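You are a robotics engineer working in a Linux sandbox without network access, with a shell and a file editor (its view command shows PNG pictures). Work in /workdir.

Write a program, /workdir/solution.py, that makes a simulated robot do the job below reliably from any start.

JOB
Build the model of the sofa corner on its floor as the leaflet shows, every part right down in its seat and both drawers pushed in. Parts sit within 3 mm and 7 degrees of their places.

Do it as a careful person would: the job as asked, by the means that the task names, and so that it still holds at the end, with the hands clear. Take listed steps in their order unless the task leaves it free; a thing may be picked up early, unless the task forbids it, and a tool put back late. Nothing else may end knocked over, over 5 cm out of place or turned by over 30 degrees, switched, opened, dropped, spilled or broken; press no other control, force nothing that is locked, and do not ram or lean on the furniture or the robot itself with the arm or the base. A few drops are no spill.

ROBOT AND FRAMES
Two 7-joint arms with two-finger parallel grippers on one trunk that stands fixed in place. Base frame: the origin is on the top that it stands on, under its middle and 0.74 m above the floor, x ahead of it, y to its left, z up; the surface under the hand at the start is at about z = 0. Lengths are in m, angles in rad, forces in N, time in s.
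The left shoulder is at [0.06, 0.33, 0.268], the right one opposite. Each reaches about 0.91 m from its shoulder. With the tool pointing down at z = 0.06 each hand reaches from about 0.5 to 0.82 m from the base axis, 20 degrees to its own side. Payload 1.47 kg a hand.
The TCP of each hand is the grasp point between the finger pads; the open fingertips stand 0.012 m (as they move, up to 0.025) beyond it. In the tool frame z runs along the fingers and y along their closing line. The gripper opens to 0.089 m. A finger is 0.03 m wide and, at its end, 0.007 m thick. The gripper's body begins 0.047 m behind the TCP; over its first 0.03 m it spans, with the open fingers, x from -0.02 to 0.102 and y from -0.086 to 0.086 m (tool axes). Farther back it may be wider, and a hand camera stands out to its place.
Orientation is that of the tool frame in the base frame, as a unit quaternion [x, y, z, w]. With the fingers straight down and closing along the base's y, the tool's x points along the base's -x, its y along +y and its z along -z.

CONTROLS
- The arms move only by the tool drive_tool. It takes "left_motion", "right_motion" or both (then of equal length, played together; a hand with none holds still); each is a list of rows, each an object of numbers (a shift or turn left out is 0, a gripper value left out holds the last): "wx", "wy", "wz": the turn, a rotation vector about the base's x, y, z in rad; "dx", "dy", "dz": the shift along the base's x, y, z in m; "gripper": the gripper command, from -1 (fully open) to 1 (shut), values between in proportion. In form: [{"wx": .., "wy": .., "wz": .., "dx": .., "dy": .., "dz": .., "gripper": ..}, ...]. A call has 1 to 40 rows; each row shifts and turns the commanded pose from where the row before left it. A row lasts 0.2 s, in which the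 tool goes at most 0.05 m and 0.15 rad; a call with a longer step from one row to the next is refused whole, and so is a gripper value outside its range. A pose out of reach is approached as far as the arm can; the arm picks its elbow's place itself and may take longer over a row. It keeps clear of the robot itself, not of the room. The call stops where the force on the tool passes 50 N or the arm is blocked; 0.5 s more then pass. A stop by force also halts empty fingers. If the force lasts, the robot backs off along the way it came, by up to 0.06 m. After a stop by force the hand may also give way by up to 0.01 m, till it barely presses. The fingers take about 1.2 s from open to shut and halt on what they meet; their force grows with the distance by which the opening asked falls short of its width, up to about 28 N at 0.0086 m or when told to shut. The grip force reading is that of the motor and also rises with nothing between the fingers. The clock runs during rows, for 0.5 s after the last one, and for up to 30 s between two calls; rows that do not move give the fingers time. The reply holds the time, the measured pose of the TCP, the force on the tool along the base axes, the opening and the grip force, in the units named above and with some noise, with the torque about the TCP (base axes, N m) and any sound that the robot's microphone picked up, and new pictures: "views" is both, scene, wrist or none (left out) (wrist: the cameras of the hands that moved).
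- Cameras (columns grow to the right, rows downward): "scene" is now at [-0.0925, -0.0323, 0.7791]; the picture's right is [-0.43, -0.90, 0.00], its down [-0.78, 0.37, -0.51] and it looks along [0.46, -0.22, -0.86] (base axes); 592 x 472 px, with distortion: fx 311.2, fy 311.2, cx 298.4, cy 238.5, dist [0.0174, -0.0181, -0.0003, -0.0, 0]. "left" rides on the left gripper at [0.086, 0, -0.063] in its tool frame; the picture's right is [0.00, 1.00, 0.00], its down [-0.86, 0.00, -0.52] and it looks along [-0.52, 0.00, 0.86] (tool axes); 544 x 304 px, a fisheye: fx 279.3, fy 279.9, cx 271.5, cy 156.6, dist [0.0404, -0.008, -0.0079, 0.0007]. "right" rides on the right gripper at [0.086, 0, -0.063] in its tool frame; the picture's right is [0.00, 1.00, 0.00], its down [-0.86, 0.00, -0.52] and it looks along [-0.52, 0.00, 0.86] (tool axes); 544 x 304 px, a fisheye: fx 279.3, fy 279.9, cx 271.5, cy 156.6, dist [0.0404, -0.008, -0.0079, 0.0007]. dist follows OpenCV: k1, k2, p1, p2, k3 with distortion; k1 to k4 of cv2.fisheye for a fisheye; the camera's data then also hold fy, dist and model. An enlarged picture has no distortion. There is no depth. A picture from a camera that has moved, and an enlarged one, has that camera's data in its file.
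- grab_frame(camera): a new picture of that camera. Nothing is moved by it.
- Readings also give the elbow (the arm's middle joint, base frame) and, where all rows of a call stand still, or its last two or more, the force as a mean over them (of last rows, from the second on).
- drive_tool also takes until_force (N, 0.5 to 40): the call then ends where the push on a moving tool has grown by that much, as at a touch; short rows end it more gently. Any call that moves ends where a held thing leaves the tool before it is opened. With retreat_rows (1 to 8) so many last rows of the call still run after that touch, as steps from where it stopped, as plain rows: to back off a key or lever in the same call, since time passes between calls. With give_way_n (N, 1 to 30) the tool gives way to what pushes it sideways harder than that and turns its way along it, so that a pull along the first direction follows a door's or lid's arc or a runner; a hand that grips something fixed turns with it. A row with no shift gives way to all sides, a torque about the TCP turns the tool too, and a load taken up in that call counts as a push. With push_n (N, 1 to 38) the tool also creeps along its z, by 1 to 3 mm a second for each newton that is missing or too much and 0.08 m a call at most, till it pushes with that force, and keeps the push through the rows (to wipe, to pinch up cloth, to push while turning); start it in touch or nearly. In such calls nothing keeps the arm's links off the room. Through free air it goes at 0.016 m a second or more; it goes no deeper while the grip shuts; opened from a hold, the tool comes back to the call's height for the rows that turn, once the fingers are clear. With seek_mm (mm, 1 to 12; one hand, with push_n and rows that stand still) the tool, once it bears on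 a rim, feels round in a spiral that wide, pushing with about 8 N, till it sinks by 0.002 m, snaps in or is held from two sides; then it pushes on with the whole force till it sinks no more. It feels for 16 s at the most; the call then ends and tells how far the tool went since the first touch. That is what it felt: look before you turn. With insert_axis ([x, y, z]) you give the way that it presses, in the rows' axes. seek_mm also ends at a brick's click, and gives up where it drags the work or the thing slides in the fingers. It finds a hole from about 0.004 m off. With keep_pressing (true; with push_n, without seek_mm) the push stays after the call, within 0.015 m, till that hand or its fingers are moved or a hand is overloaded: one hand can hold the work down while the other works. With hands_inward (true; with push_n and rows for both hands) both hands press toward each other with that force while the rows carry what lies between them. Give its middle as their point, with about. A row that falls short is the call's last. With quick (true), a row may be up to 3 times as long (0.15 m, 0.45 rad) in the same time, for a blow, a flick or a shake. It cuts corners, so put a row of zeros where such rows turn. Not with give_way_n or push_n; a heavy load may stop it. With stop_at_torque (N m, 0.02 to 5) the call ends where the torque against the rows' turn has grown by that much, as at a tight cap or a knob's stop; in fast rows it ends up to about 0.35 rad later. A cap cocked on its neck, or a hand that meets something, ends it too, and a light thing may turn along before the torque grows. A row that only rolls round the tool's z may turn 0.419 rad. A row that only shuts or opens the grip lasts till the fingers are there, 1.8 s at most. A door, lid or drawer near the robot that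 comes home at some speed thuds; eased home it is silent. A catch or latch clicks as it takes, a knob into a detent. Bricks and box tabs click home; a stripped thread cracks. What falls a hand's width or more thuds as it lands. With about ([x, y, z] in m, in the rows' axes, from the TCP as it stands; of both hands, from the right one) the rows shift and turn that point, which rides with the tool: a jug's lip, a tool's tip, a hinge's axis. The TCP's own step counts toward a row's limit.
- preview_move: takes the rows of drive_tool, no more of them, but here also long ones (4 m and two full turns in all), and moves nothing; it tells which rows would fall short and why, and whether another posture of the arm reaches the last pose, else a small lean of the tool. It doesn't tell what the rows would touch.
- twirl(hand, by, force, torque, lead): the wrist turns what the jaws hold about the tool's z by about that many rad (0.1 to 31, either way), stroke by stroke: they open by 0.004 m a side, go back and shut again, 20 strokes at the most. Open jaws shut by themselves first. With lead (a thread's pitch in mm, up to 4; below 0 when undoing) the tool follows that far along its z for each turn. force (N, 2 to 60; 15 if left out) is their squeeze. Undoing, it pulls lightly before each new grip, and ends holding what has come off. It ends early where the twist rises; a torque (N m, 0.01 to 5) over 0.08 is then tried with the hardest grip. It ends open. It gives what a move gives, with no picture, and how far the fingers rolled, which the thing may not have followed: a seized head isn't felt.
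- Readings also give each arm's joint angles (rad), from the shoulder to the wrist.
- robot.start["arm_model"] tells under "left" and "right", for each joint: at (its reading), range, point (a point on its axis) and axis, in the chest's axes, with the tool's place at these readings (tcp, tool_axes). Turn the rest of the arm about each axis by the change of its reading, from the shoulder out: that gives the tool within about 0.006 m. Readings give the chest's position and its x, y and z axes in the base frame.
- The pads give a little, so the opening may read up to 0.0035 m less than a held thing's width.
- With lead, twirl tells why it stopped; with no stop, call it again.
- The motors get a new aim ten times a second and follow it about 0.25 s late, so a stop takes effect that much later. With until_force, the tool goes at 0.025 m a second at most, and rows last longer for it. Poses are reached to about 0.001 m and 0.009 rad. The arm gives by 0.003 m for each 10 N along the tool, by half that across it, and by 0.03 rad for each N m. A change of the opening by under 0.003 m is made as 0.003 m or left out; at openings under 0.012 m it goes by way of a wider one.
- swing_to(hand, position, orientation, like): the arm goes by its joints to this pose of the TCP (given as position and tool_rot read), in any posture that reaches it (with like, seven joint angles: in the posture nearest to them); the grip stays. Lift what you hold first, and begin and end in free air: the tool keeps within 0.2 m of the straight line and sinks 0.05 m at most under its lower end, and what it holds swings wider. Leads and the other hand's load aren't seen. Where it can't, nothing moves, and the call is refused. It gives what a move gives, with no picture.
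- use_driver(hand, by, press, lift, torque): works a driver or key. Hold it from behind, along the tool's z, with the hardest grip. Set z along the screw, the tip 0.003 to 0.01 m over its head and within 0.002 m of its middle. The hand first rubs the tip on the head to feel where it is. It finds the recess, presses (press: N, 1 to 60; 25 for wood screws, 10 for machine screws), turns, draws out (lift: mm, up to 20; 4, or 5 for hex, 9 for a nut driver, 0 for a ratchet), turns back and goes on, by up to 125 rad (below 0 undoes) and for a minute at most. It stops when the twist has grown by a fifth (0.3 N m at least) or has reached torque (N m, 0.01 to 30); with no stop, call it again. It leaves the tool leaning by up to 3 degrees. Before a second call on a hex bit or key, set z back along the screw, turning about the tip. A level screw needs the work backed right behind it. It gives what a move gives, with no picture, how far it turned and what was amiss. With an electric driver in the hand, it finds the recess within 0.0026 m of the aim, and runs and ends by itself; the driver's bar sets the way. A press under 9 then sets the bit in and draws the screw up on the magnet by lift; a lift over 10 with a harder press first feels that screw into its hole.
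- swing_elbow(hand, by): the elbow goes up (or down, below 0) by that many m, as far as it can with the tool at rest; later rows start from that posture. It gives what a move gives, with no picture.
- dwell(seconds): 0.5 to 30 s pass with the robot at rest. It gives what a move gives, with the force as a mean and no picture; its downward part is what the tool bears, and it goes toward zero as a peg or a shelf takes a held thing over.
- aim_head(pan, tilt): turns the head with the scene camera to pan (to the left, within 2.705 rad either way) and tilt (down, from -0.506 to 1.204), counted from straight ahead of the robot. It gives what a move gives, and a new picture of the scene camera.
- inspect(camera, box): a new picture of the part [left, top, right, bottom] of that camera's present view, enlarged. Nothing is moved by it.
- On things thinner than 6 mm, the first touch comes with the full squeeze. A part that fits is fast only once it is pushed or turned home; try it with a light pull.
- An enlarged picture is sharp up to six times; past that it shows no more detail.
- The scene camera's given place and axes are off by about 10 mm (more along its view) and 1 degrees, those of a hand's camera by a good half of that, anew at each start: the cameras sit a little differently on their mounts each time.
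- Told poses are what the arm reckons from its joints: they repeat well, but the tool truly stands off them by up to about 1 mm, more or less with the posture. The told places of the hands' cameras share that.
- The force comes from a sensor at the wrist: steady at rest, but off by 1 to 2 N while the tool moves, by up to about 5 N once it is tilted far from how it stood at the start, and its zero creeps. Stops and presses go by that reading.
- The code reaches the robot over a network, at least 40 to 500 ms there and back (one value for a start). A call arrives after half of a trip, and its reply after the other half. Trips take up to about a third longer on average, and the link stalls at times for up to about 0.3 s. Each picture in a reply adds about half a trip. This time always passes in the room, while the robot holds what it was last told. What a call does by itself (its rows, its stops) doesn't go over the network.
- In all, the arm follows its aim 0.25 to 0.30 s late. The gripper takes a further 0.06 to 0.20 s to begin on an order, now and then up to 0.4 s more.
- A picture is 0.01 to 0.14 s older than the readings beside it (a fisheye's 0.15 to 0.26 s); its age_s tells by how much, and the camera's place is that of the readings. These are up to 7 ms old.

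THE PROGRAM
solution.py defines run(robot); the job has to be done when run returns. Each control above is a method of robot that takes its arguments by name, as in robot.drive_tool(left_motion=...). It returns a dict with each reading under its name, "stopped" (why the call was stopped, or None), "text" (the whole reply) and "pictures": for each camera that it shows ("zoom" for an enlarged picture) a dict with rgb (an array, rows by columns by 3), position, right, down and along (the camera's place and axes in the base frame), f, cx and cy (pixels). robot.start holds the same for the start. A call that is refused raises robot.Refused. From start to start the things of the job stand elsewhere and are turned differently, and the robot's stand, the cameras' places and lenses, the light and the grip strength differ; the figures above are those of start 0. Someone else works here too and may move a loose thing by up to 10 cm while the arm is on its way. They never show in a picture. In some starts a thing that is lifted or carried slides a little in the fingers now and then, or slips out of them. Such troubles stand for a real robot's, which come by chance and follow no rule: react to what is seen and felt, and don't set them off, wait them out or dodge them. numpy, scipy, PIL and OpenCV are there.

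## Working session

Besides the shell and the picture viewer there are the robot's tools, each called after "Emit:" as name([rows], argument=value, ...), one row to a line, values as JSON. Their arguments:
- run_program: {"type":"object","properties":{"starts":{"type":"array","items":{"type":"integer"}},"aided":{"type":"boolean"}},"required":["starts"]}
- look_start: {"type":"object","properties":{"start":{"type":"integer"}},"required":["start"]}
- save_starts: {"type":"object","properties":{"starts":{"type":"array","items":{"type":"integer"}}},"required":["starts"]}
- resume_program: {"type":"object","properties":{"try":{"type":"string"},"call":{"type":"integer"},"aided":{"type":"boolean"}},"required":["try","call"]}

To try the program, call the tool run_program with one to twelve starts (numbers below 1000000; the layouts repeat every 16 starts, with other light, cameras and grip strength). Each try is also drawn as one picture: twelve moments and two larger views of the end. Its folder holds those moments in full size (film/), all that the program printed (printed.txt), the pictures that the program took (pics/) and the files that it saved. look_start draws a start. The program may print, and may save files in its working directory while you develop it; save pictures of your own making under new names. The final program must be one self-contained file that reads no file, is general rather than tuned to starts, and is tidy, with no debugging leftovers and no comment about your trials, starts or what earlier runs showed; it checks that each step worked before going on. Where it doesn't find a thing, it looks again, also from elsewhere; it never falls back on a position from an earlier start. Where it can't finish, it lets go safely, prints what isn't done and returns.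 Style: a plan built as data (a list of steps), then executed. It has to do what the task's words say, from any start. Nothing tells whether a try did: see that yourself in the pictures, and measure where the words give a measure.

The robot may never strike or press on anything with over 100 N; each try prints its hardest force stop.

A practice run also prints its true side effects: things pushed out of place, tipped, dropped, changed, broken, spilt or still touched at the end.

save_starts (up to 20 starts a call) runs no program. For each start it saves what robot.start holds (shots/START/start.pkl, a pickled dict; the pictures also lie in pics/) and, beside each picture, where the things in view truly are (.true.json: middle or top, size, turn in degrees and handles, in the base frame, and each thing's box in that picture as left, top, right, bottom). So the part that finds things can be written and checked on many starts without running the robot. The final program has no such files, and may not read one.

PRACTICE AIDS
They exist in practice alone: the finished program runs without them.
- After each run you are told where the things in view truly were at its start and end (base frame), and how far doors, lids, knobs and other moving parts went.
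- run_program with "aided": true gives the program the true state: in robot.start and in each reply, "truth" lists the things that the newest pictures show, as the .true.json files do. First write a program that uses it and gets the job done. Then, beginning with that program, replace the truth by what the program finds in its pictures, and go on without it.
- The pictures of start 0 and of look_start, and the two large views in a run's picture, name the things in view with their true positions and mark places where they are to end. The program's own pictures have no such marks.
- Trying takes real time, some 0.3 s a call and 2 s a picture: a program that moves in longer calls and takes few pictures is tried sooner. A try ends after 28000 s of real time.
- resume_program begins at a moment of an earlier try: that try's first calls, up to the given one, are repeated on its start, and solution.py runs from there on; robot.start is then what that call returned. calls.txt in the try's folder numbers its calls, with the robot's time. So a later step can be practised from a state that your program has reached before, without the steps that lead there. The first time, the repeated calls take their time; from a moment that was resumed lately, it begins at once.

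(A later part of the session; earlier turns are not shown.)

```bash
cd /workdir && cat src/f_sight.py src/fa_spot.py src/g_moves.py
```

```text
# ---------------------------------------------------------------------------
# Finding the floor, and setting the cameras right by it
# ---------------------------------------------------------------------------

FLOOR_TOP = FLOOR.shape.high[2]


def plan_view(view, image, low, high, z, cell):
    """The picture as seen from straight above, rows along x and columns along y; and where it is known."""
    x, y = np.meshgrid(np.arange(low[0], high[0], cell), np.arange(low[1], high[1], cell), indexing="ij")
    local = apply(inv(view.T), np.stack([x, y, np.full_like(x, z)], -1))
    pixels = view.pixel(local)
    return sample(image, pixels), view.holds(pixels) & (local[..., 2] > 0)


def spot_floor(view, middle, reach, yaws):
    """The pose at which the pattern of the floor's dark holes fits the picture best."""
    cell, half = 3 * MM, 85
    low = np.array(middle[:2]) - reach - half * cell
    grey, known = plan_view(view, view.smooth.mean(2), low, 2 * np.array(middle[:2]) - low, FLOOR_TOP, cell)
    around = cv2.morphologyEx(grey, cv2.MORPH_CLOSE, np.ones((21, 21)))
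    dark = (np.clip(1.3 - 1.5 * grey / (around + 1), 0, 0.8) * known).astype(np.float32)
    best = (-np.inf, None)
    for yaw in yaws:
        pattern = np.zeros((2 * half + 1, 2 * half + 1), np.float32)
        for hole in FLOOR.shape.holes:
            corners = apply(upright(0, 0, 0, yaw), hole)[:, 1::-1] * MM / cell + half
            cv2.fillConvexPoly(pattern, np.round(corners * 8).astype(np.int32), 1.0, shift=3)
        pattern = cv2.GaussianBlur(pattern, (0, 0), 1.0) - cv2.GaussianBlur(pattern, (0, 0), 5.0)
        _, score, _, (column, row) = cv2.minMaxLoc(cv2.matchTemplate(dark, pattern, cv2.TM_CCORR))
        if score > best[0]:
            best = score, upright(*(low + (np.array([row, column]) + half) * cell), 0, yaw)
    return best[1]


def fit_freely(view, shape, pose, slack, widths, cover=()):
    """Fit all six freedoms of a pose in one view; returns the pose and the fit."""
    found = fit([view], shape, lambda v, x: inv(v.T) @ pose @ twist(x), np.zeros(6), slack, cover=cover, widths=widths)
    return pose @ twist(found.x), found


def sight_floor(view, guess, reach, turn):
    """The floor's pose in a view of a camera that may still be off by a centimetre, and the fit."""
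    pose = spot_floor(view, guess[:3, 3], reach, yaw_of(guess) + grid((turn, 2 * DEG))[:, 0])
    for widths in ((4, 3, 2, 1.5), (1.2, 0.8, 0.6, 0.5)):
        pose, found = fit_freely(view, FLOOR.shape, pose, [0.02] * 3 + [0.04] * 3, widths)
    return pose, found


def solve_fix(sightings, floor, slack):
    """From (told camera, floor in the camera's frame) pairs: the camera's fix, the floor, and the misfit of each."""
    marks = np.array(rectangle(20, -20, 30, 240, 160)) * MM

    def misfits(x):
        true = apply(floor @ upright(x[6], x[7], 0, x[8]), marks)
        return np.array([apply(told @ twist(x[:6]) @ local, marks) - true for told, local in sightings])

    x = least_squares(lambda x: np.r_[misfits(x).ravel() / (0.3 * MM), x / slack], np.zeros(9), loss="soft_l1", x_scale=MM).x
    return twist(x[:6]), floor @ upright(x[6], x[7], 0, x[8]), norm(misfits(x), axis=2).mean(1)


def calibrate(views, floor):
    """A hand camera's fix from its views of the floor, the high ones first; also the floor and each view's misfit."""
    slack = np.array([0.01] * 3 + [0.015] * 3 + [0.03, 0.03, 0.05])
    fix, sightings = np.eye(4), {}
    for index in [*range(len(views))] * 2:
        view = views[index]
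        view.T = view.told @ fix
        if len(sightings) < 3:
            pose, found = sight_floor(view, floor, 0.04, 4 * DEG)
        else:
            pose, found = fit_freely(view, FLOOR.shape, floor, [0.003] * 3 + [0.006] * 3, (1.5, 1.0, 0.7, 0.5, 0.4, 0.3))
        sightings.pop(index, None)
        if found.match > 0.8:
            sightings[index] = view.told, inv(view.T) @ pose
        if sightings:
            fix, floor, misfits = solve_fix(list(sightings.values()), floor, slack)
    return fix, floor, misfits if sightings else []


# ---------------------------------------------------------------------------
# Finding the parts by their colours and outlines
# ---------------------------------------------------------------------------

COARSE = 2
KIT_REACH = 0.68      # what lies farther from the floor than this is more likely somebody else's
TINT_NOISE = np.array([0.03, 0.04, 0.25], np.float32)


def tints(colours):
    red, green, blue = np.moveaxis(np.log(colours + 8), -1, 0)
    return np.stack([red - green, green - blue, green], -1)


def table_tint(views, floor):
    """The table's colour in one camera, from round the floor."""
    points = apply(floor, grid((0.3, 0.01), (0.2, 0.01), (0, 1)) + FLOOR.shape.middle * (1, 1, 0))
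    found = []
    for view in views:
        pixels = view.project(points)
        keep = view.holds(pixels) & ~view.covered(points + 1 * MM * UP, [(FLOOR.shape, floor)])
        found.append(sample(view.smooth, pixels)[0][keep])
    return np.median(tints(np.vstack(found)), 0)


class Tinted:
    """A view at half size, as the difference of its colours from the bare table nearby."""

    def __init__(self, view, table):
        self.view, self.maps = view, {}
        tint = tints(view.smooth[::COARSE, ::COARSE]) - table.astype(np.float32)
        ground = 0
        for tolerance in (2.5, 1.2):
            bare = np.exp(-0.5 * (((tint - ground) / (tolerance * TINT_NOISE)) ** 2).sum(2, keepdims=True))
            ground = cv2.GaussianBlur(tint * bare, (0, 0), 10) / (cv2.GaussianBlur(bare, (0, 0), 10)[..., None] + 0.03)
        self.tint = (tint - ground * np.float32((1, 1, 0.5))) / TINT_NOISE

    def likeness(self, kind):
        """From 0 to 1, how much of each pixel has the colour of this kind."""
        for colour in set(kind.colours) - set(self.maps):
            aim = np.float32(colour) / TINT_NOISE
            share = np.clip(self.tint @ aim / (aim @ aim), 0, 1.6)
            stray = norm(self.tint - share[..., None] * aim, axis=2) / (1.5 + 0.2 * share * norm(aim))
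            self.maps[colour] = np.minimum(share, 1) * np.exp(-0.5 * stray ** 2)
        return np.max([self.maps[colour] for colour in kind.colours], 0)

    def on_level(self, pixels, z):
        """Where the lines of sight through these pixels of the half-size picture cross a height."""
        view = self.view
        rays = np.insert((np.atleast_2d(pixels) * COARSE - view.centre) / view.focal, 2, 1, 1) @ view.T[:3, :3].T
        return view.eye + rays * ((z - view.eye[2]) / np.minimum(rays[:, 2:], -0.05))

    def stencil(self, thing):
        """The thing's silhouette less a band round it, and the pixel of its corner."""
        outlines = [self.view.project(cloud) / COARSE for cloud in thing.coloured]
        corner = np.floor(np.vstack(outlines).min(0)).astype(int) - 4
        inside = np.zeros(np.clip(np.ceil(np.vstack(outlines).max(0)).astype(int) + 5 - corner, 1, 600)[::-1], np.uint8)
        for outline in outlines:
            cv2.fillConvexPoly(inside, cv2.convexHull(np.round((outline - corner) * 8).astype(np.int32)), 1, shift=3)
        band = cv2.dilate(inside, np.ones((7, 7))) - inside
        return np.float32(inside / max(inside.sum(), 1) - band / max(band.sum(), 1)), corner

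    def slide(self, thing, likeness, reach):
        """Slide the thing over its support, by up to reach pixels, to where its colour fills it best."""
        stencil, corner = self.stencil(thing)
        size = np.array(stencil.shape[::-1]) + 2 * reach
        patch = cv2.warpAffine(likeness, np.c_[np.eye(2), reach - corner], tuple(size), flags=cv2.INTER_NEAREST)
        _, score, _, place = cv2.minMaxLoc(cv2.matchTemplate(patch, stencil, cv2.TM_CCORR))
        pixel = self.view.project(thing.middle) / COARSE + place - reach
        return score, Thing(thing.kind, shifted(thing.pose, self.on_level(pixel, thing.middle[2])[0] - thing.middle))

    def patches(self, kind, z, cover):
        """Places at this height where the picture has a patch of the kind's colour."""
        likeness = self.likeness(kind)
        scale = self.view.focal[0] / COARSE / (1.3 * (self.view.eye[2] - z))
        size = max(1.0, 0.3 * scale * np.prod(kind.shape.high - kind.shape.low) ** (1 / 3))
        blob = cv2.GaussianBlur(likeness, (0, 0), size) - cv2.GaussianBlur(likeness, (0, 0), 2.5 * size)
        peaks = np.argwhere((blob > 0.12) & (blob == cv2.dilate(blob, np.ones((int(4 * size) | 1,) * 2))))[:, ::-1]
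        points = self.on_level(peaks, z)
        return points[self.view.holds(peaks * COARSE, 4) & in_reach(points) & ~self.view.covered(points, cover)]

    def contrast(self, thing, cover):
        """How much more of its colour lies inside the thing's outline than outside; None if too little is in view."""
        if not self.view.holds(self.view.project(thing.middle)):
            return None
        stencil, corner = self.stencil(thing)
        means, ground = [], FLOOR_TOP if thing.corners[:, 2].min() > FLOOR_TOP / 2 else 0.0
        for part, z, least in ((stencil > 0, thing.middle[2], 0.55), (stencil < 0, ground + 1 * MM, 0.25)):
            pixels = np.argwhere(part)[::1 + part.sum() // 200, ::-1] + corner
            free = self.view.holds(pixels * COARSE) & ~self.view.covered(self.on_level(pixels, z), cover)
            if free.sum() <= least * len(free):
                return None
            means.append(self.likeness(thing.kind)[tuple(pixels[free].T[::-1])].mean())
        return means[0] - means[1]


def in_reach(points):
    return (points[..., 0] > -0.1) & (points[..., 0] < 0.75) & (np.abs(points[..., 1]) < 1.0)


def slid(pose, x):
    """The pose shifted over the table by x[0] and x[1], and turned on the spot by x[2]."""
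    return frame(pose[:3, 3] + (x[0], x[1], 0), upright(0, 0, 0, x[2])[:3, :3] @ pose[:3, :3])


def look_alikes(thing, fallen):
    """The thing turned half round about those of its own axes for which only its holes tell the difference."""
    about, kind = frame(thing.kind.shape.middle), thing.kind
    axes = [Z] * (kind.turns == 1) + [Y, X][:1 + (kind.turns == 1)] * bool(fallen and kind.shape.holes and kind.grips)
    return [Thing(kind, thing.pose @ about @ frame(turn=np.pi * np.eye(3)[axis]) @ inv(about)) for axis in axes]


def spins_freely(thing):
    return thing.kind.turns == ROUND and abs(thing.pose[2, 2]) > 0.9


def refit(thing, views, cover, reach, turn, widths=(1.2, 0.7, 0.4, 0.3, 0.3)):
    """The thing where its edges fit these views, up to reach and turn from where it was thought to be; and the fit."""
    turn = 1e-6 if spins_freely(thing) else turn
    cell = reach / 8
    steps = grid((reach, cell), (reach, cell), (turn, max(cell / thing.kind.shape.radius, turn / 8)))
    found = fit(views, thing.kind.shape, lambda v, x: inv(v.T) @ slid(thing.pose, x), np.zeros(3), [reach, reach, turn],
                cover=cover, search=(steps, 1.5 * reach + turn * thing.kind.shape.radius, 0.7 * cell), widths=widths)
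    return Thing(thing.kind, slid(thing.pose, found.x)), found


def refit_freely(thing, views, cover, slack, widths):
    """The thing with all six freedoms fitted, turned about its middle; and the fit."""
    centre = frame(thing.middle)

    def pose(x):
        return centre @ twist(x) @ inv(centre) @ thing.pose

    found = fit(views, thing.kind.shape, lambda v, x: inv(v.T) @ pose(x), np.zeros(6), np.repeat(slack, 3), cover, widths=widths)
    return Thing(thing.kind, pose(found.x)), found


def proposals(kind, tinted, cover, fallen):
    """Things of this kind that would explain a patch of colour in one of the views, with their scores."""
    found = []
    supports, rests = ((0.0, FLOOR_TOP), kind.rests) if fallen else ((0.0,), kind.rests[:1 + len(kind.falls)])
    for seen, support, rest in itertools.product(tinted, supports, rests):
        model = Thing(kind, raised(rest, support))
        likeness = seen.likeness(kind)
        sweep = 0 if spins_freely(model) else 360 if kind.turns != 2 or rest is not kind.rests[0] else 180
        for point in seen.patches(kind, model.middle[2], cover):
            reach = int((0.8 if kind.mirrors else 0.5) * kind.shape.radius * seen.view.focal[0] / COARSE / norm(point - seen.view.eye)) + 3
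            yaws = np.arange(0, sweep + 1, 10 if kind.shape.radius > 0.05 else 15) * DEG
            turned_ones = [Thing(kind, upright(0, 0, 0, yaw) @ model.pose) for yaw in yaws]
            found.append(max((seen.slide(Thing(kind, shifted(t.pose, point - t.middle)), likeness, reach) for t in turned_ones),
                             key=lambda pair: pair[0]))
    return sorted((pair for pair in found if pair[0] > 0.25), key=lambda pair: -pair[0])


def alike(a, b, reach, turn):
    """Whether two things of one kind stand much the same."""
    if norm(a.middle - b.middle) > reach:
        return False
    agree = dot(a.pose[:3, :3].T, b.pose[:3, :3].T)
    return agree[2] > np.cos(turn) and (a.kind.turns == ROUND or np.abs(agree).min() > np.cos(turn))


def appraise(thing, tinted, cover, reach=10 * MM, fallen=False):
    """The thing fitted to the views that show it from different sides, and from 0 to 1 how well they bear it out."""
    showing, sides = [], []
    for seen in sorted(tinted, key=lambda t: norm(t.view.project(thing.middle) / t.view.size - 0.5)):
        side = unit(seen.view.eye - thing.middle)
        if len(showing) < 5 and all(side @ other < 0.995 for other in sides) and seen.contrast(thing, cover) is not None:
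            showing.append(seen)
            sides.append(side)
    if not showing:
        return 0.0, thing
    views, widths = [seen.view for seen in showing], (2, 1.3, 1)
    fits = [refit(thing, views, cover, reach, 12 * DEG, widths)]
    fits += [refit(twin, views, cover, 3 * MM, 2 * DEG, widths) for twin in look_alikes(fits[0][0], fallen)]
    (thing, found), *rivals = sorted(fits, key=lambda pair: -pair[1].evidence)
    doubt = any(found.evidence - rival.evidence < 0.12 for _, rival in rivals)
    if rivals and fallen and found.evidence > 0.15: say("rivals", thing.kind.name, [(t.pose[2, :3].round(1).tolist(), round(f.evidence, 3)) for t, f in fits])
    if fallen and len(views) > 1 and found.match < 0.85:
        leaning, better = refit_freely(thing, views, cover, (0.01, 0.4), (5, 4, 3, 2.5, *widths))
        if better.match > found.match + 0.12:
            thing, found = leaning, better
    thing.doubt, thing.fallen = doubt, fallen
    contrasts = [seen.contrast(thing, cover) or 0.0 for seen in showing]
    thing.info = ([round(float(c),2) for c in contrasts], round(float(found.match), 2)); thing.views=views
    return np.mean(np.clip([*contrasts, 0.2], 0, 0.6)) / 0.6 * found.match ** 2, thing


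def discover(kind, count, tinted, room, fallen=False):
    """Add up to count things of this kind that the views show to the room."""
    cover, taken, tried, rated = room.cover(), room.blocks(), [], []
    for _, thing in proposals(kind, tinted, cover, fallen):
        if len(tried) < 6 + 4 * count + 10 * fallen and not any(alike(thing, t, 7 * MM, 20 * DEG) for t in tried) \
                and clearance(thing.blocks, taken) > -8 * MM:
            tried.append(thing)
            merit, thing = appraise(thing, tinted, cover, fallen=fallen)
            aside = abs(apply(inv(room.floor.pose), thing.middle)[0])
            merit *= np.interp(aside, (KIT_REACH - 0.08, KIT_REACH), (1, 0.4))
            rated += [(merit * (1.0 if thing.pose[2, 2] > 0.9 or fallen else 0.6), thing)] * bool(merit > 0.15)
    found = []
    LOG.append((kind, [r for r in rated if clearance(r[1].blocks, taken) > -3 * MM]))
    for _, thing in sorted(rated, key=lambda pair: -pair[0]):
        if len(found) < count and clearance(thing.blocks, room.blocks()) > -3 * MM:
            found.append(thing)
            room.things.append(thing)
    return found


# ---------------------------------------------------------------------------
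# What stands on the table, and the arms' ways through it
# ---------------------------------------------------------------------------

TABLE = block((-500, 1500), (-1500, 1500), (-100, 0))
UNKNOWN_HEIGHT = 160    # mm: how tall things are taken to be until they are known
UPWARD, ACROSS, DOWNWARD = slice(0, 7), slice(6, 31), slice(30, 37)


def pointing_down(position, yaw, tilt=0.0):
    """A tool frame whose camera looks toward yaw; tilt raises its view."""
    return upright(*position, yaw) @ frame(turn=(0, -tilt, 0)) @ DOWN


def ways(foot, start, goal):
    """Paths from one tool frame to another, cheapest first: up, round the arm's foot at one height, and down."""
    along = np.r_[np.zeros(6), np.linspace(0, 1, 25), np.ones(6)]
    ends = np.array([start[:3, 3], goal[:3, 3]]) - foot
    bearing = np.interp(along, (0, 1), np.arctan2(ends[:, 1], ends[:, 0]))
    radius = np.interp(along, (0, 1), norm(ends[:, :2], axis=1))
    short = yaw_of(goal @ inv(start))
    options = []
    for turn in (short, short - np.copysign(2 * np.pi, short)):
        rest = turn_of(upright(0, 0, 0, -turn) @ goal @ inv(start))
        turns = Rotation.from_rotvec(np.outer(along, turn * UP)) * Rotation.from_rotvec(np.outer(along, rest))
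        path = np.tile(np.eye(4), (len(along), 1, 1))
        path[:, :3, :3] = turns.as_matrix() @ start[:3, :3]
        low, high = np.sort(ends[:, 2])
        levels = [(low + rise, 0.1 - rise / 4) for rise in (0, 0.03, 0.06, 0.11) if low + rise < high - 0.02]
        levels += [(high + rise, rise) for rise in (0, 0.025, 0.05, 0.09, 0.14, 0.21)]
        for (level, rise), bulge in itertools.product(levels, (0, 0.08, -0.08, 0.16)):
            r = radius + bulge * np.sqrt(np.abs(np.sin(np.pi * along)))
            z = np.interp(np.arange(len(along)), (0, 6, 30, 36), (ends[0, 2], level, level, ends[1, 2]))
            path[:, :3, 3] = foot + np.c_[r * np.cos(bearing), r * np.sin(bearing), z]
            options.append((rise + 0.6 * abs(bulge) + 0.04 * abs(turn), path.copy()))
    return np.array([path for _, path in sorted(options, key=lambda option: option[0])])


class Room:
    """The things known to be on the table, and the blocks of what is only to be kept clear of."""

    def __init__(self, rig):
        self.things, self.bounds, self.fixtures = [], [], [TABLE, *TRUNK]
        self.fixtures += [arm.chain.column for arm in rig.arms]
        self.wall, self.sides = 1500, (0, 0)

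    def of(self, kind):
        return [thing for thing in self.things if thing.kind is kind]

    def loose(self, kind):
        return [thing for thing in self.of(kind) if not thing.seated]

    @property
    def floor(self):
        return self.of(FLOOR)[0]

    def blocks(self, without=()):
        return [*self.fixtures, *self.bounds, *(b for t in self.things if t not in without for b in t.blocks)]

    def fence(self):
        """Keep clear of the wall, and of whatever stands to either side of the known things."""
        across = np.vstack([thing.corners for thing in self.things if not thing.seated])[:, 1] / MM
        self.sides = min(self.sides[0], across.min() - 65), max(self.sides[1], across.max() + 65)
        self.bounds = []
        for side in (-1500, self.sides[0]), (self.sides[1], 1500):
            self.bounds += [block((-100, self.wall), side, (0, UNKNOWN_HEIGHT)), block((self.wall - 150, self.wall), side, (0, 280))]

    def add_wall(self, leaflet):
        self.wall = apply(leaflet.pose, (0, 0.175, 0))[0] / MM
        self.fixtures.append(block((self.wall, 1500), (-1500, 1500), (0, 1500)))

    def cover(self, without=()):
        return [(t.kind.shape, t.pose) for t in self.things if t not in without]


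class Mover:
    """Plans and makes the arms' moves. One arm works while the other is parked."""

    def __init__(self, rig, room):
        self.rig, self.room = rig, room

    def robot_blocks(self, arm):
        """The trunk, the parked arm, and this one's own column."""
        other = self.rig.other(arm)
        parked = np.vstack([other.chain.links(other.parking)[0],
                            carried(other.chain.forward(other.parking)[0][0], hand_blocks(OPEN))])
        parked[:, 4, 0] += 0.008
        return [*TRUNK, *parked, arm.chain.column]

    def obstacles(self, arm, without=()):
        return [*self.room.blocks(without), *self.robot_blocks(arm)]

    def arm_room(self, arm, q, obstacles):
        """The least of the links' clearance and of the joints' leeway (0.1 rad counting as 0.01 m)."""
        flat = q.reshape(-1, 7)
        links = clearance(arm.chain.links(flat)[:, 4:], obstacles) - 0.004
        return np.minimum(links, 0.1 * (arm.chain.leeway(flat) - 0.03)).reshape(q.shape[:-1])

    def routes(self, arm, start, q, goal, gap=OPEN, load=None):
        """The open paths to a tool frame with their last postures. load is a thing and its pose in the tool frame."""
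        obstacles = self.obstacles(arm, load[:1] if load else ())
        paths = ways(arm.chain.foot, start, goal)
        aside = np.minimum(*(norm(paths[..., :2, 3] - end[:2, 3], axis=2) for end in (start, goal)))
        need = np.full(aside.shape, 1 * MM)
        need[:, ACROSS] = np.minimum(3 * MM + 0.3 * aside[:, ACROSS], 12 * MM)
        room = clearance(carried(paths, hand_blocks(gap)), obstacles) - need
        room[:, :6] -= np.minimum(room[:, :1] - 1 * MM, 0)
        if load:
            cargo = carried(paths[:, 6:] @ load[1], load[0].kind.bulk)
            room[:, 6:] = np.minimum(room[:, 6:], clearance(cargo, obstacles) - need[:, 6:])
        paths = paths[room.min(1) >= 0]
        if not len(paths):
            return []
        postures, miss = arm.chain.follow(paths, q)
        room = self.arm_room(arm, postures, obstacles)
        good = (miss < 1 * MM) & (room[:, -1] >= 0) & (room.min(1) >= np.minimum(room[:, 0] - 2 * MM, 0))
        return list(zip(paths[good], postures[good, -1]))

    def go(self, arm, goal, gap=OPEN, load=None):
        """Bring the tool to a frame; False if there is no way."""
        self.park(self.rig.other(arm))
        for path, _ in self.routes(arm, arm.aim, arm.q, goal, gap, load)[:6]:
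            if arm.can_follow(path[1:]):
                stopped = arm.drive(path[UPWARD], path[ACROSS], path[DOWNWARD], rest=2, pace=0.03 if load else 0.045,
                                    grip=None if load else gap)
                if stopped:
                    raise Trouble(f"the {arm.name} arm was stopped: {stopped}")
                return True
        return False

    def rise(self, arm):
        """Bring the empty hand up to where it can swing."""
        high = arm.chain.forward(arm.chain.above(arm.aim))[0][0]
        climb = high[2, 3] - arm.aim[2, 3]
        if climb < 0.02:
            return
        if norm((arm.aim[:3, 3] - arm.chain.foot)[:2]) > 0.3 and arm.can_follow([raised(arm.aim, climb)]):
            arm.drive(raised(arm.aim, climb), rest=0)
        elif not self.go(arm, high, arm.gap):
            arm.drive(raised(shifted(arm.aim, -0.06 * arm.aim[:3, 2]), 0.08), rest=0)

    def approaches(self, arm, goal, gap):
        """The routes to a tool frame from the poised posture above it."""
        above = arm.chain.above(goal)
        return self.routes(arm, arm.chain.forward(above)[0][0], above, goal, gap)

    def visit(self, arm, goal, gap=OPEN):
        """Bring the empty hand to a tool frame from a fresh posture above it; False if there is no way."""
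        if not self.approaches(arm, goal, gap):
            return False
        self.park(self.rig.other(arm))
        self.rise(arm)
        arm.swing(arm.chain.above(goal))
        return self.go(arm, goal, gap)

    def line(self, arm, start, q, goal):
        """The posture at the end of a straight move, or None if the arm can't make it."""
        path = np.array(paced([start, goal], 0.02))
        postures, miss = arm.chain.follow(path[None], q)
        return postures[0, -1] if miss[0] < 1 * MM and self.arm_room(arm, postures, self.obstacles(arm)).min() >= 0 else None

    def park(self, arm):
        if not arm.parked:
            self.rise(arm)
            arm.swing(arm.parking)
            arm.parked = True

    def park_both(self):
        """Park first the arm that has less far to go."""
        for arm in sorted(self.rig.arms, key=lambda a: abs(a.q[0] - a.parking[0])):
            self.park(arm)

    @property
    def working_arms(self):
        return [arm for arm in self.rig.arms if arm.table_tint is not None]
```

```bash
cd /workdir && cat src/h_survey.py src/k_plan.py
```

```text
# ---------------------------------------------------------------------------
# Looking round the table
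# ---------------------------------------------------------------------------

STOCK = {WINDOW: 1, BASE: 1, BACK: 1, SIDEBOARD: 1, LEG_RACK: 1, TOP: 1, PAD: 2, ARMREST: 2, DRAWER: 2,
         STAND: 1, VASE: 1, SHADE: 1, TRESTLE: 2, LEG: 4}
HEAD_TILT = 1.04
CALIBRATION_VIEWS = (((-110, -90, 220), -2.4), ((110, -80, 230), -0.3), ((-20, 60, 220), 1.8),     # place over the floor, yaw
                     ((90, 30, 130), 0.8), ((-90, 10, 130), -1.3), ((0, -90, 120), -2.6))


class Surveyor:
    """Finds out what stands where."""

    def __init__(self, rig, room, mover):
        self.rig, self.room, self.mover = rig, room, mover

    def find_floor(self):
        """Find the floor with the head camera."""
        self.mover.park_both()
        for pan in (0.0, -0.5, 0.5):
            view = self.rig.turn_head(pan, HEAD_TILT)
            guess = spot_floor(view, (0.35, 0), np.array([0.25, 0.55]), np.arange(0, 360, 3) * DEG)
            pose, found = sight_floor(self.rig.picture(apply(guess, FLOOR.shape.middle), 2.5), guess, 0.02, 4 * DEG)
            if found.match > 0.7:
                self.room.things.append(Thing(FLOOR, upright(*guess[:2, 3], 0, yaw_of(pose))))
                return
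        raise Trouble("the model's floor is not to be seen")

    def calibrate_hands(self):
        """Set both hand cameras right by views of the floor from several sides."""
        floor, height = self.room.floor, (0, UNKNOWN_HEIGHT)
        (left, front, _), (right, rear, _) = FLOOR.shape.low / MM, FLOOR.shape.high / MM
        unknown = list(carried(floor.pose, [block((-900, left), (-400, 400), height), block((right, 900), (-400, 400), height),
                                            block((left, right), (rear, 400), height), block((left, right), (-400, front), height),
                                            block((-900, 900), (rear + 150, 400), (0, 900))]))
        self.room.fixtures += unknown
        for arm in sorted(self.rig.arms, key=lambda a: -norm(a.chain.foot - floor.middle)):
            side, views = np.sign(arm.chain.foot[1]), []
            for (x, y, z), yaw in CALIBRATION_VIEWS:
                for nearer, higher in ((0, 0), (50, 0), (-60, 0), (100, 0), (100, 50), (170, 50), (240, 50)):
                    place = apply(floor.pose, np.array((side * (x - nearer), y, z + higher)) * MM)
                    if self.mover.visit(arm, pointing_down(place, side * yaw)):
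                        views.append(arm.wide_picture())
                        break
            fix, pose, misfits = calibrate(views, floor.pose)
            print(arm.name, len(views), np.round(np.array(misfits) * 1e3, 2))
            if len(misfits) < 3 or np.median(misfits) > 1 * MM:
                print(f"The {arm.name} hand's camera could not be set right; that hand stays idle.")
                continue
            arm.fix, floor.pose, arm.table_tint = fix, pose, table_tint(views, pose)
        del self.room.fixtures[-len(unknown):]

    def calibrate_head(self):
        self.mover.park_both()
        floor, views, sightings = self.room.floor, [], []
        for pan in (0.4, 0.0, -0.4):
            self.rig.turn_head(pan + np.arctan2(floor.middle[1], floor.middle[0] + 0.1), HEAD_TILT)
            views.append(self.rig.picture(floor.middle, 3))
            pose, found = sight_floor(views[-1], floor.pose, 0.04, 4 * DEG)
            if found.match > 0.7:
                sightings.append((views[-1].told, inv(views[-1].T) @ pose))
        if sightings:
            self.rig.head_fix = solve_fix(sightings, floor.pose, np.array([0.01] * 3 + [0.015] * 3 + [1e-5] * 3))[0]
        self.rig.table_tint = table_tint(views, floor.pose)

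    def find_leaflet(self):
        """Find the leaflet on its stand behind the floor, and by it the wall."""
        near = self.room.floor.pose @ upright(0.05, 0.19)
        view = self.rig.turn_head(float(np.arctan2(near[1, 3], near[0, 3] + 0.1)), HEAD_TILT - 0.15)
        view.cover = self.robot_cover()
        guesses = [Thing(LEAFLET, near @ upright(x, y)) for x, y in grid((0.2, 0.05), (0.05, 0.05))]
        leaflet, result = max((refit(guess, [view], (), 0.032, 8 * DEG, (8, 5, 4)) for guess in guesses), key=lambda pair: pair[1].evidence)
        say("leaflet", leaflet.middle * 1e3, result.match, result.seen)
        self.room.things.append(leaflet)
        self.room.add_wall(leaflet)

    def robot_cover(self, looking=None):
        """The robot's own links, as they hide the table from the head or from this arm's hand."""
        blocks = list(TRUNK)
        for arm in self.rig.arms:
            links, hand = arm.chain.links(arm.q)[0], carried(arm.tool, hand_blocks(arm.gap))
            blocks += [*links[:4], *hand[6:8]] if arm is looking else [*links, *hand]
        return as_cover(blocks)

    def head_views(self, places):
        self.mover.park_both()
        found, cover = [], self.robot_cover()
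        for place in places:
            if not self.rig.head.holds(self.rig.head.project(np.array(place)), 110) or not found:
                self.rig.turn_head(float(np.arctan2(place[1], place[0] + 0.1)), HEAD_TILT)
            view = self.rig.picture(np.array(place), 3)
            view.cover = cover
            found.append(Tinted(view, self.rig.table_tint))
        return found

    def hand_view(self, arm):
        view = arm.wide_picture()
        view.cover += self.robot_cover(arm)
        return Tinted(view, arm.table_tint)

    def views_all_round(self, offset=0.0):
        """Views of the whole table from the head and from both hands; offset shifts the hands' viewpoints."""
        middle = self.room.floor.middle
        found = self.head_views([(x, middle[1] + y, 0) for y in (0.45, 0.15, -0.15, -0.45) for x in (0.18, 0.48)])
        for arm in self.mover.working_arms:
            for count, bearing in enumerate(np.arange(-1.4, 1.41, 0.35) + offset):
                above = arm.chain.forward(arm.chain.poised(bearing))[0][0][:3, 3]
                if abs(above[1] - middle[1]) < KIT_REACH + 0.05 and above[1] * np.sign(arm.chain.foot[1]) > -0.1:
                    inward = pointing_down(above, bearing + np.pi + 0.35 * (-1) ** count, -0.1)
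                    outward = pointing_down(above, bearing, -0.2)
                    for tool in (inward, outward)[:2 - count % 2]:
                        if self.mover.visit(arm, tool):
                            found.append(self.hand_view(arm))
        return found

    def close_views(self, place, count, height=0.2):
        """Views of a place by the hands, from different sides."""
        found, sides = [], []
        for arm in sorted(self.mover.working_arms, key=lambda a: abs(norm((place - a.chain.foot)[:2]) - 0.4) + 0.1 * a.parked):
            bearing = np.arctan2(*(place - arm.chain.foot)[1::-1])
            for tilt, turn in itertools.product((0.0, 0.35), (0, 2.1, -2.1, 1.05, -1.05, 2.8, -2.8)):
                back = (height + 0.063) * np.tan(0.45 + tilt) - 0.086 - 0.063 * np.sin(tilt)
                tool = pointing_down(apply(upright(*place[:2], height, bearing + turn), (-back, 0, 0)), bearing + turn, tilt)
                side = unit(arm.camera(tool)[:3, 3] - place)
                if len(found) < count and all(side @ other < 0.93 for other in sides) and self.mover.visit(arm, tool):
                    found.append(self.hand_view(arm))
                    sides.append(side)
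        return found

    def absent(self, tinted):
        """The loose parts that these views should show and don't."""
        gone = []
        for thing in self.room.things:
            if thing.kind.grips and not thing.seated:
                contrasts = [c for c in (seen.contrast(thing, self.room.cover([thing])) for seen in tinted) if c is not None]
                if contrasts and max(contrasts) < 0.25:
                    say("faint", thing.kind.name, (thing.middle * 1e3).round(), np.array(contrasts))
                gone += [thing] * bool(contrasts and max(contrasts) < 0.06)
        return gone

    def settle_doubt(self, thing):
        """Tell the sides of a part apart by a closer look."""
        merit, seen = appraise(thing, self.close_views(thing.middle, 3, 0.17), self.room.cover([thing]), 5 * MM, thing.fallen)
        say("doubt", thing.kind.name, merit, yaw_of(seen.pose @ inv(thing.pose)) / DEG, seen.doubt)
        thing.pose, thing.doubt = seen.pose if merit > 0.3 else thing.pose, False

    def seen_at(self, thing, views):
        """The thing as these views show it near its pose, or None where they don't; and how much of it they take in."""
        found, result = refit_freely(thing, views, self.room.cover([thing]), (2 * MM, 0.03), (2, 1.3, 1, 0.8))
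        say("seen at", thing.kind.name, result.x * 1e3, result.match, result.seen)
        return found if result.match > 0.6 else None, result.seen

    def look_again(self, lost, seat):
        """Find a part that has gone missing: in its seat, round where it was last known to be, or anywhere."""
        self.room.things = [thing for thing in self.room.things if thing is not lost]
        place = lost.middle * (1, 1, 0.5)
        tinted = self.close_views(place, 3)
        for thing in self.absent(tinted):
            self.room.things.remove(thing)
        if norm(seat[:3, 3] - lost.pose[:3, 3]) < 0.06:
            thing, _ = self.seen_at(Thing(lost.kind, seat), [seen.view for seen in tinted])
            self.room.things += [thing] * bool(thing)
        self.add_missing(tinted, True)
        for k, t in enumerate(tinted):
            show("again" + lost.kind.name.replace(" ", ""), t.view, [x for x in self.room.things if x.kind in STOCK and not x.seated][::-1])
        self.take_stock(tinted)

    def unseated(self):
        """The seated parts that views of the model should show and don't."""
        floor, gone = self.room.floor, []
        views = [seen.view for x in (-0.07, 0.1) for seen in self.close_views(apply(floor.pose, (x, -0.02, 0.07)), 3, 0.24)]
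        for thing in [thing for thing in self.room.things if thing.seated]:
            results = [refit_freely(thing, [view], self.room.cover([thing]), (1.5 * MM, 0.01), (2, 1.3, 1))[1] for view in views]
            say("review", thing.kind.name, *(f"{r.match:.2f}/{r.seen:.2f}" for r in results))
            matches = [result.match for result in results if result.seen > 0.15]
            if len(matches) > 1 and max(matches) < (0.45 if thing.kind.mirrors else 0.7):
                gone.append(thing)
        for view in views:
            show("review", view, [thing for thing in self.room.things if thing.seated])
        return gone

    def missing(self):
        return {kind: count - len(self.room.of(kind)) for kind, count in STOCK.items() if count > len(self.room.of(kind))}

    def add_missing(self, tinted, fallen):
        for kind, count in self.missing().items():
            for thing in discover(kind, count, tinted, self.room, fallen):
                say("found", kind.name, thing.middle * 1e3, thing.pose[2, :3], yaw_of(thing.pose) / DEG, thing.info)
                if kind is WINDOW and not self.room.of(WINDOW_RACK):
                    self.room.things.append(Thing(WINDOW_RACK, thing.pose @ inv(WINDOW.rests[0])))

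    def survey(self):
        """Take the first stock, and set the leaflet's place right by the same views."""
        tinted, leaflet = self.views_all_round(), self.room.of(LEAFLET)[0]
        found, result = refit(leaflet, [seen.view for seen in tinted], (), 0.012, 3 * DEG, (8, 5, 4))
        say("leaflet", (found.middle - leaflet.middle) * 1e3, result.match)
        leaflet.pose = found.pose
        self.add_missing(tinted, False)
        self.take_stock(tinted, False, (0.17, 0.09))

    def take_stock(self, tinted=(), fallen=True, offsets=(0.0, 0.17)):
        """Find all parts of the kit, looking again from elsewhere for those not seen at first."""
        for offset in offsets:
            if self.missing():
                tinted = [*tinted, *self.views_all_round(offset)]
                self.add_missing(tinted, fallen)
        self.room.fence()


# ---------------------------------------------------------------------------
# The plan, in the leaflet's order
# ---------------------------------------------------------------------------

@dataclass
class Step:
    name: str
    kind: Kind
    carrier: Kind           # the part that holds the seat
    seat: tuple             # where the part's origin ends, in the carrier's frame (mm)
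    travel: tuple           # its way from the mouth of the seat to the end (mm)


INTO_FLOOR, ONTO_PINS = (0, 0, -10), (0, 0, -7.8)
PLAN = [
    Step("rear left leg", LEG, FLOOR, (-66, 17, 20), INTO_FLOOR),
    Step("rear right leg", LEG, FLOOR, (66, 17, 20), INTO_FLOOR),
    Step("front left leg", LEG, FLOOR, (-66, -17, 20), INTO_FLOOR),
    Step("front right leg", LEG, FLOOR, (66, -17, 20), INTO_FLOOR),
    Step("sofa base", BASE, FLOOR, (0, 0, 52), (0, 0, -6.6)),
    Step("left seat pad", PAD, BASE, (-32.7, -8.2, 16), ONTO_PINS),
    Step("right seat pad", PAD, BASE, (32.7, -8.2, 16), ONTO_PINS),
    Step("sofa back", BACK, BASE, (0, 21.2, 16), ONTO_PINS),
    Step("left armrest", ARMREST, BASE, (-75.2, -8.2, 16), ONTO_PINS),
    Step("right armrest", ARMREST, BASE, (75.2, -8.2, 16), ONTO_PINS),
    Step("left trestle", TRESTLE, FLOOR, (-32, -94, 20), INTO_FLOOR),
    Step("right trestle", TRESTLE, FLOOR, (32, -94, 20), INTO_FLOOR),
    Step("table top", TOP, FLOOR, (0, -94, 62), (0, 0, -8.6)),
    Step("lamp stand", STAND, FLOOR, (-120, 22, 20), INTO_FLOOR),
    Step("lampshade", SHADE, STAND, (0, 0, 100), (0, 0, -12)),
    Step("sideboard", SIDEBOARD, FLOOR, (152, 26, 20), INTO_FLOOR),
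    Step("vase", VASE, SIDEBOARD, (26, 0, 70.4), (0, 0, -7)),
    Step("left drawer", DRAWER, SIDEBOARD, (-24, -9, 46.6), (0, 35, 0)),
    Step("right drawer", DRAWER, SIDEBOARD, (24, -9, 46.6), (0, 35, 0)),
    Step("window", WINDOW, FLOOR, (0, 66, 20), INTO_FLOOR),
]

ATTEMPTS, ROUNDS = 20, 3
IN_PLACE, IN_LINE = 2.5 * MM, 4 * DEG


def in_place(thing, target):
    """The pose of the seat if the thing stands in it, else None."""
    poses = target.pose @ spins(target.turns)
    pose = poses[np.argmax(np.einsum("nij,ij->n", poses[:, :3, :3], thing.pose[:3, :3]))]
    off = step_between(pose, thing.pose)
    turn = off[3:5] if target.turns == ROUND else off[3:]
    return pose if norm(off[:3]) < IN_PLACE and norm(turn) < IN_LINE else None


class Unfinished(Exception):
    """A step can't be done."""


class Builder:
    """Works through the plan."""

    def __init__(self, robot):
        self.rig = Rig(robot)
        self.room = Room(self.rig)
        self.mover = Mover(self.rig, self.room)
        self.surveyor = Surveyor(self.rig, self.room, self.mover)
        self.planner = Planner(self.room, self.mover)
        self.worker = Worker(self.room, self.mover)
        self.done = {}          # for each step that is done, the part in its seat
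        self.lost = []          # parts to be looked for before anything else is done

    def get_ready(self):
        self.surveyor.find_floor()
        self.surveyor.calibrate_hands()
        self.surveyor.calibrate_head()
        self.surveyor.find_leaflet()
        self.surveyor.survey()

    def target(self, step):
        carrier = self.room.of(step.carrier)[0].pose
        return Target(carrier @ frame(np.array(step.seat) * MM), step.kind.turns, carrier[:3, :3] @ np.array(step.travel) * MM)

    def fetch(self, carry, watchful):
        """Pick a part up and bring it to just before its landing."""
        self.worker.approach(carry)
        for thing in self.surveyor.absent([self.surveyor.hand_view(carry.arm)]) if watchful else ():
            raise Lost(thing, "has been moved")
        self.worker.pick(carry)
        self.worker.bring(carry)

    def advance(self, step, target, watchful):
        """Take a part to the seat, or to a place from which it can be taken there."""
        if not self.room.loose(step.kind):
            self.surveyor.take_stock()
        parts = self.room.loose(step.kind)
        if not parts:
            raise Unfinished(f"no {step.kind.name} is to be seen")
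        for thing in parts:
            if thing.doubt:
                self.surveyor.settle_doubt(thing)
        carry = next(filter(None, (self.planner.carry(thing, target) for thing in parts)), None)
        if carry:
            say("carry", describe(carry))
            self.fetch(carry, watchful)
            self.worker.seat(carry, self.room.of(step.carrier)[0], target.entry)
            return
        carry = next(filter(None, (self.planner.detour(thing, target) for thing in parts)), None)
        if carry:
            say("detour", describe(carry), "to", carry.landing[:3, 3] * 1e3, carry.landing[2, :3])
            self.fetch(carry, watchful)
            self.worker.set_down(carry, carry.landing, carry.release)
            return
        carry = next(filter(None, map(self.planner.shove, parts)), None)
        if carry:
            say("shove", describe(carry), "to", carry.landing[:3, 3] * 1e3)
            self.worker.approach(carry)
            self.worker.shove(carry)
            self.lost.append(carry.thing)
            return
        self.planner.begin(bold=True)
        raise Lost(parts[0], "can't be taken as it was seen")

    def note_if_done(self, step, target):
        for thing in self.room.loose(step.kind):
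            pose = in_place(thing, target)
            if pose is not None and not self.lost:
                thing.pose, thing.seated, self.done[step.name] = pose, True, thing
                return True
        return False

    def do(self, step):
        """Carry out one step, and see that its part is in the seat."""
        target = self.target(step)
        self.planner.begin()
        for attempt in range(ATTEMPTS):
            if self.note_if_done(step, target):
                return
            mark(self, step)
            try:
                self.worker.free_hand()
                if self.lost:
                    self.surveyor.look_again(self.lost.pop(), target.pose)
                else:
                    self.advance(step, target, attempt < 6)
            except Trouble as trouble:
                print(f"{step.name}: {trouble}.")
                say("TROUBLE", trouble)
                self.planner.failures += trouble.blame
                if isinstance(trouble, Lost):
                    self.lost.append(trouble.thing)
        raise Unfinished(f"the {step.name} could not be put in its seat")

    def review(self):
        """Look the model over, and take the parts that have left their seats off the list of what is done."""
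        for thing in self.surveyor.unseated():
            name = next(name for name, part in self.done.items() if part is thing)
            print(f"{name}: it is no longer in its seat.")
            del self.done[name]
            self.lost.append(thing)

    @property
    def undone(self):
        return [step for step in PLAN if step.name not in self.done]

    def build(self):
        self.get_ready()
        for _ in range(ROUNDS):
            for step in self.undone:
                self.do(step)
            self.review()
            if not self.undone:
                return

    def withdraw(self):
        """Put down what is held, and take both hands away from the work."""
        for action in (self.worker.free_hand, self.mover.park_both):
            try:
                action()
            except Trouble as trouble:
                print(f"While withdrawing: {trouble}.")


def run(robot):
    builder = Builder(robot)
    ROOM[0] = builder.room
    try:
        builder.build()
    except (Trouble, Unfinished) as trouble:
        print(f"Stopped: {trouble}.")
    builder.withdraw()
    finish(builder)
    undone = ", ".join(step.name for step in builder.undone)
    print(f"Not done: {undone}." if undone else "The model is built.")
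```

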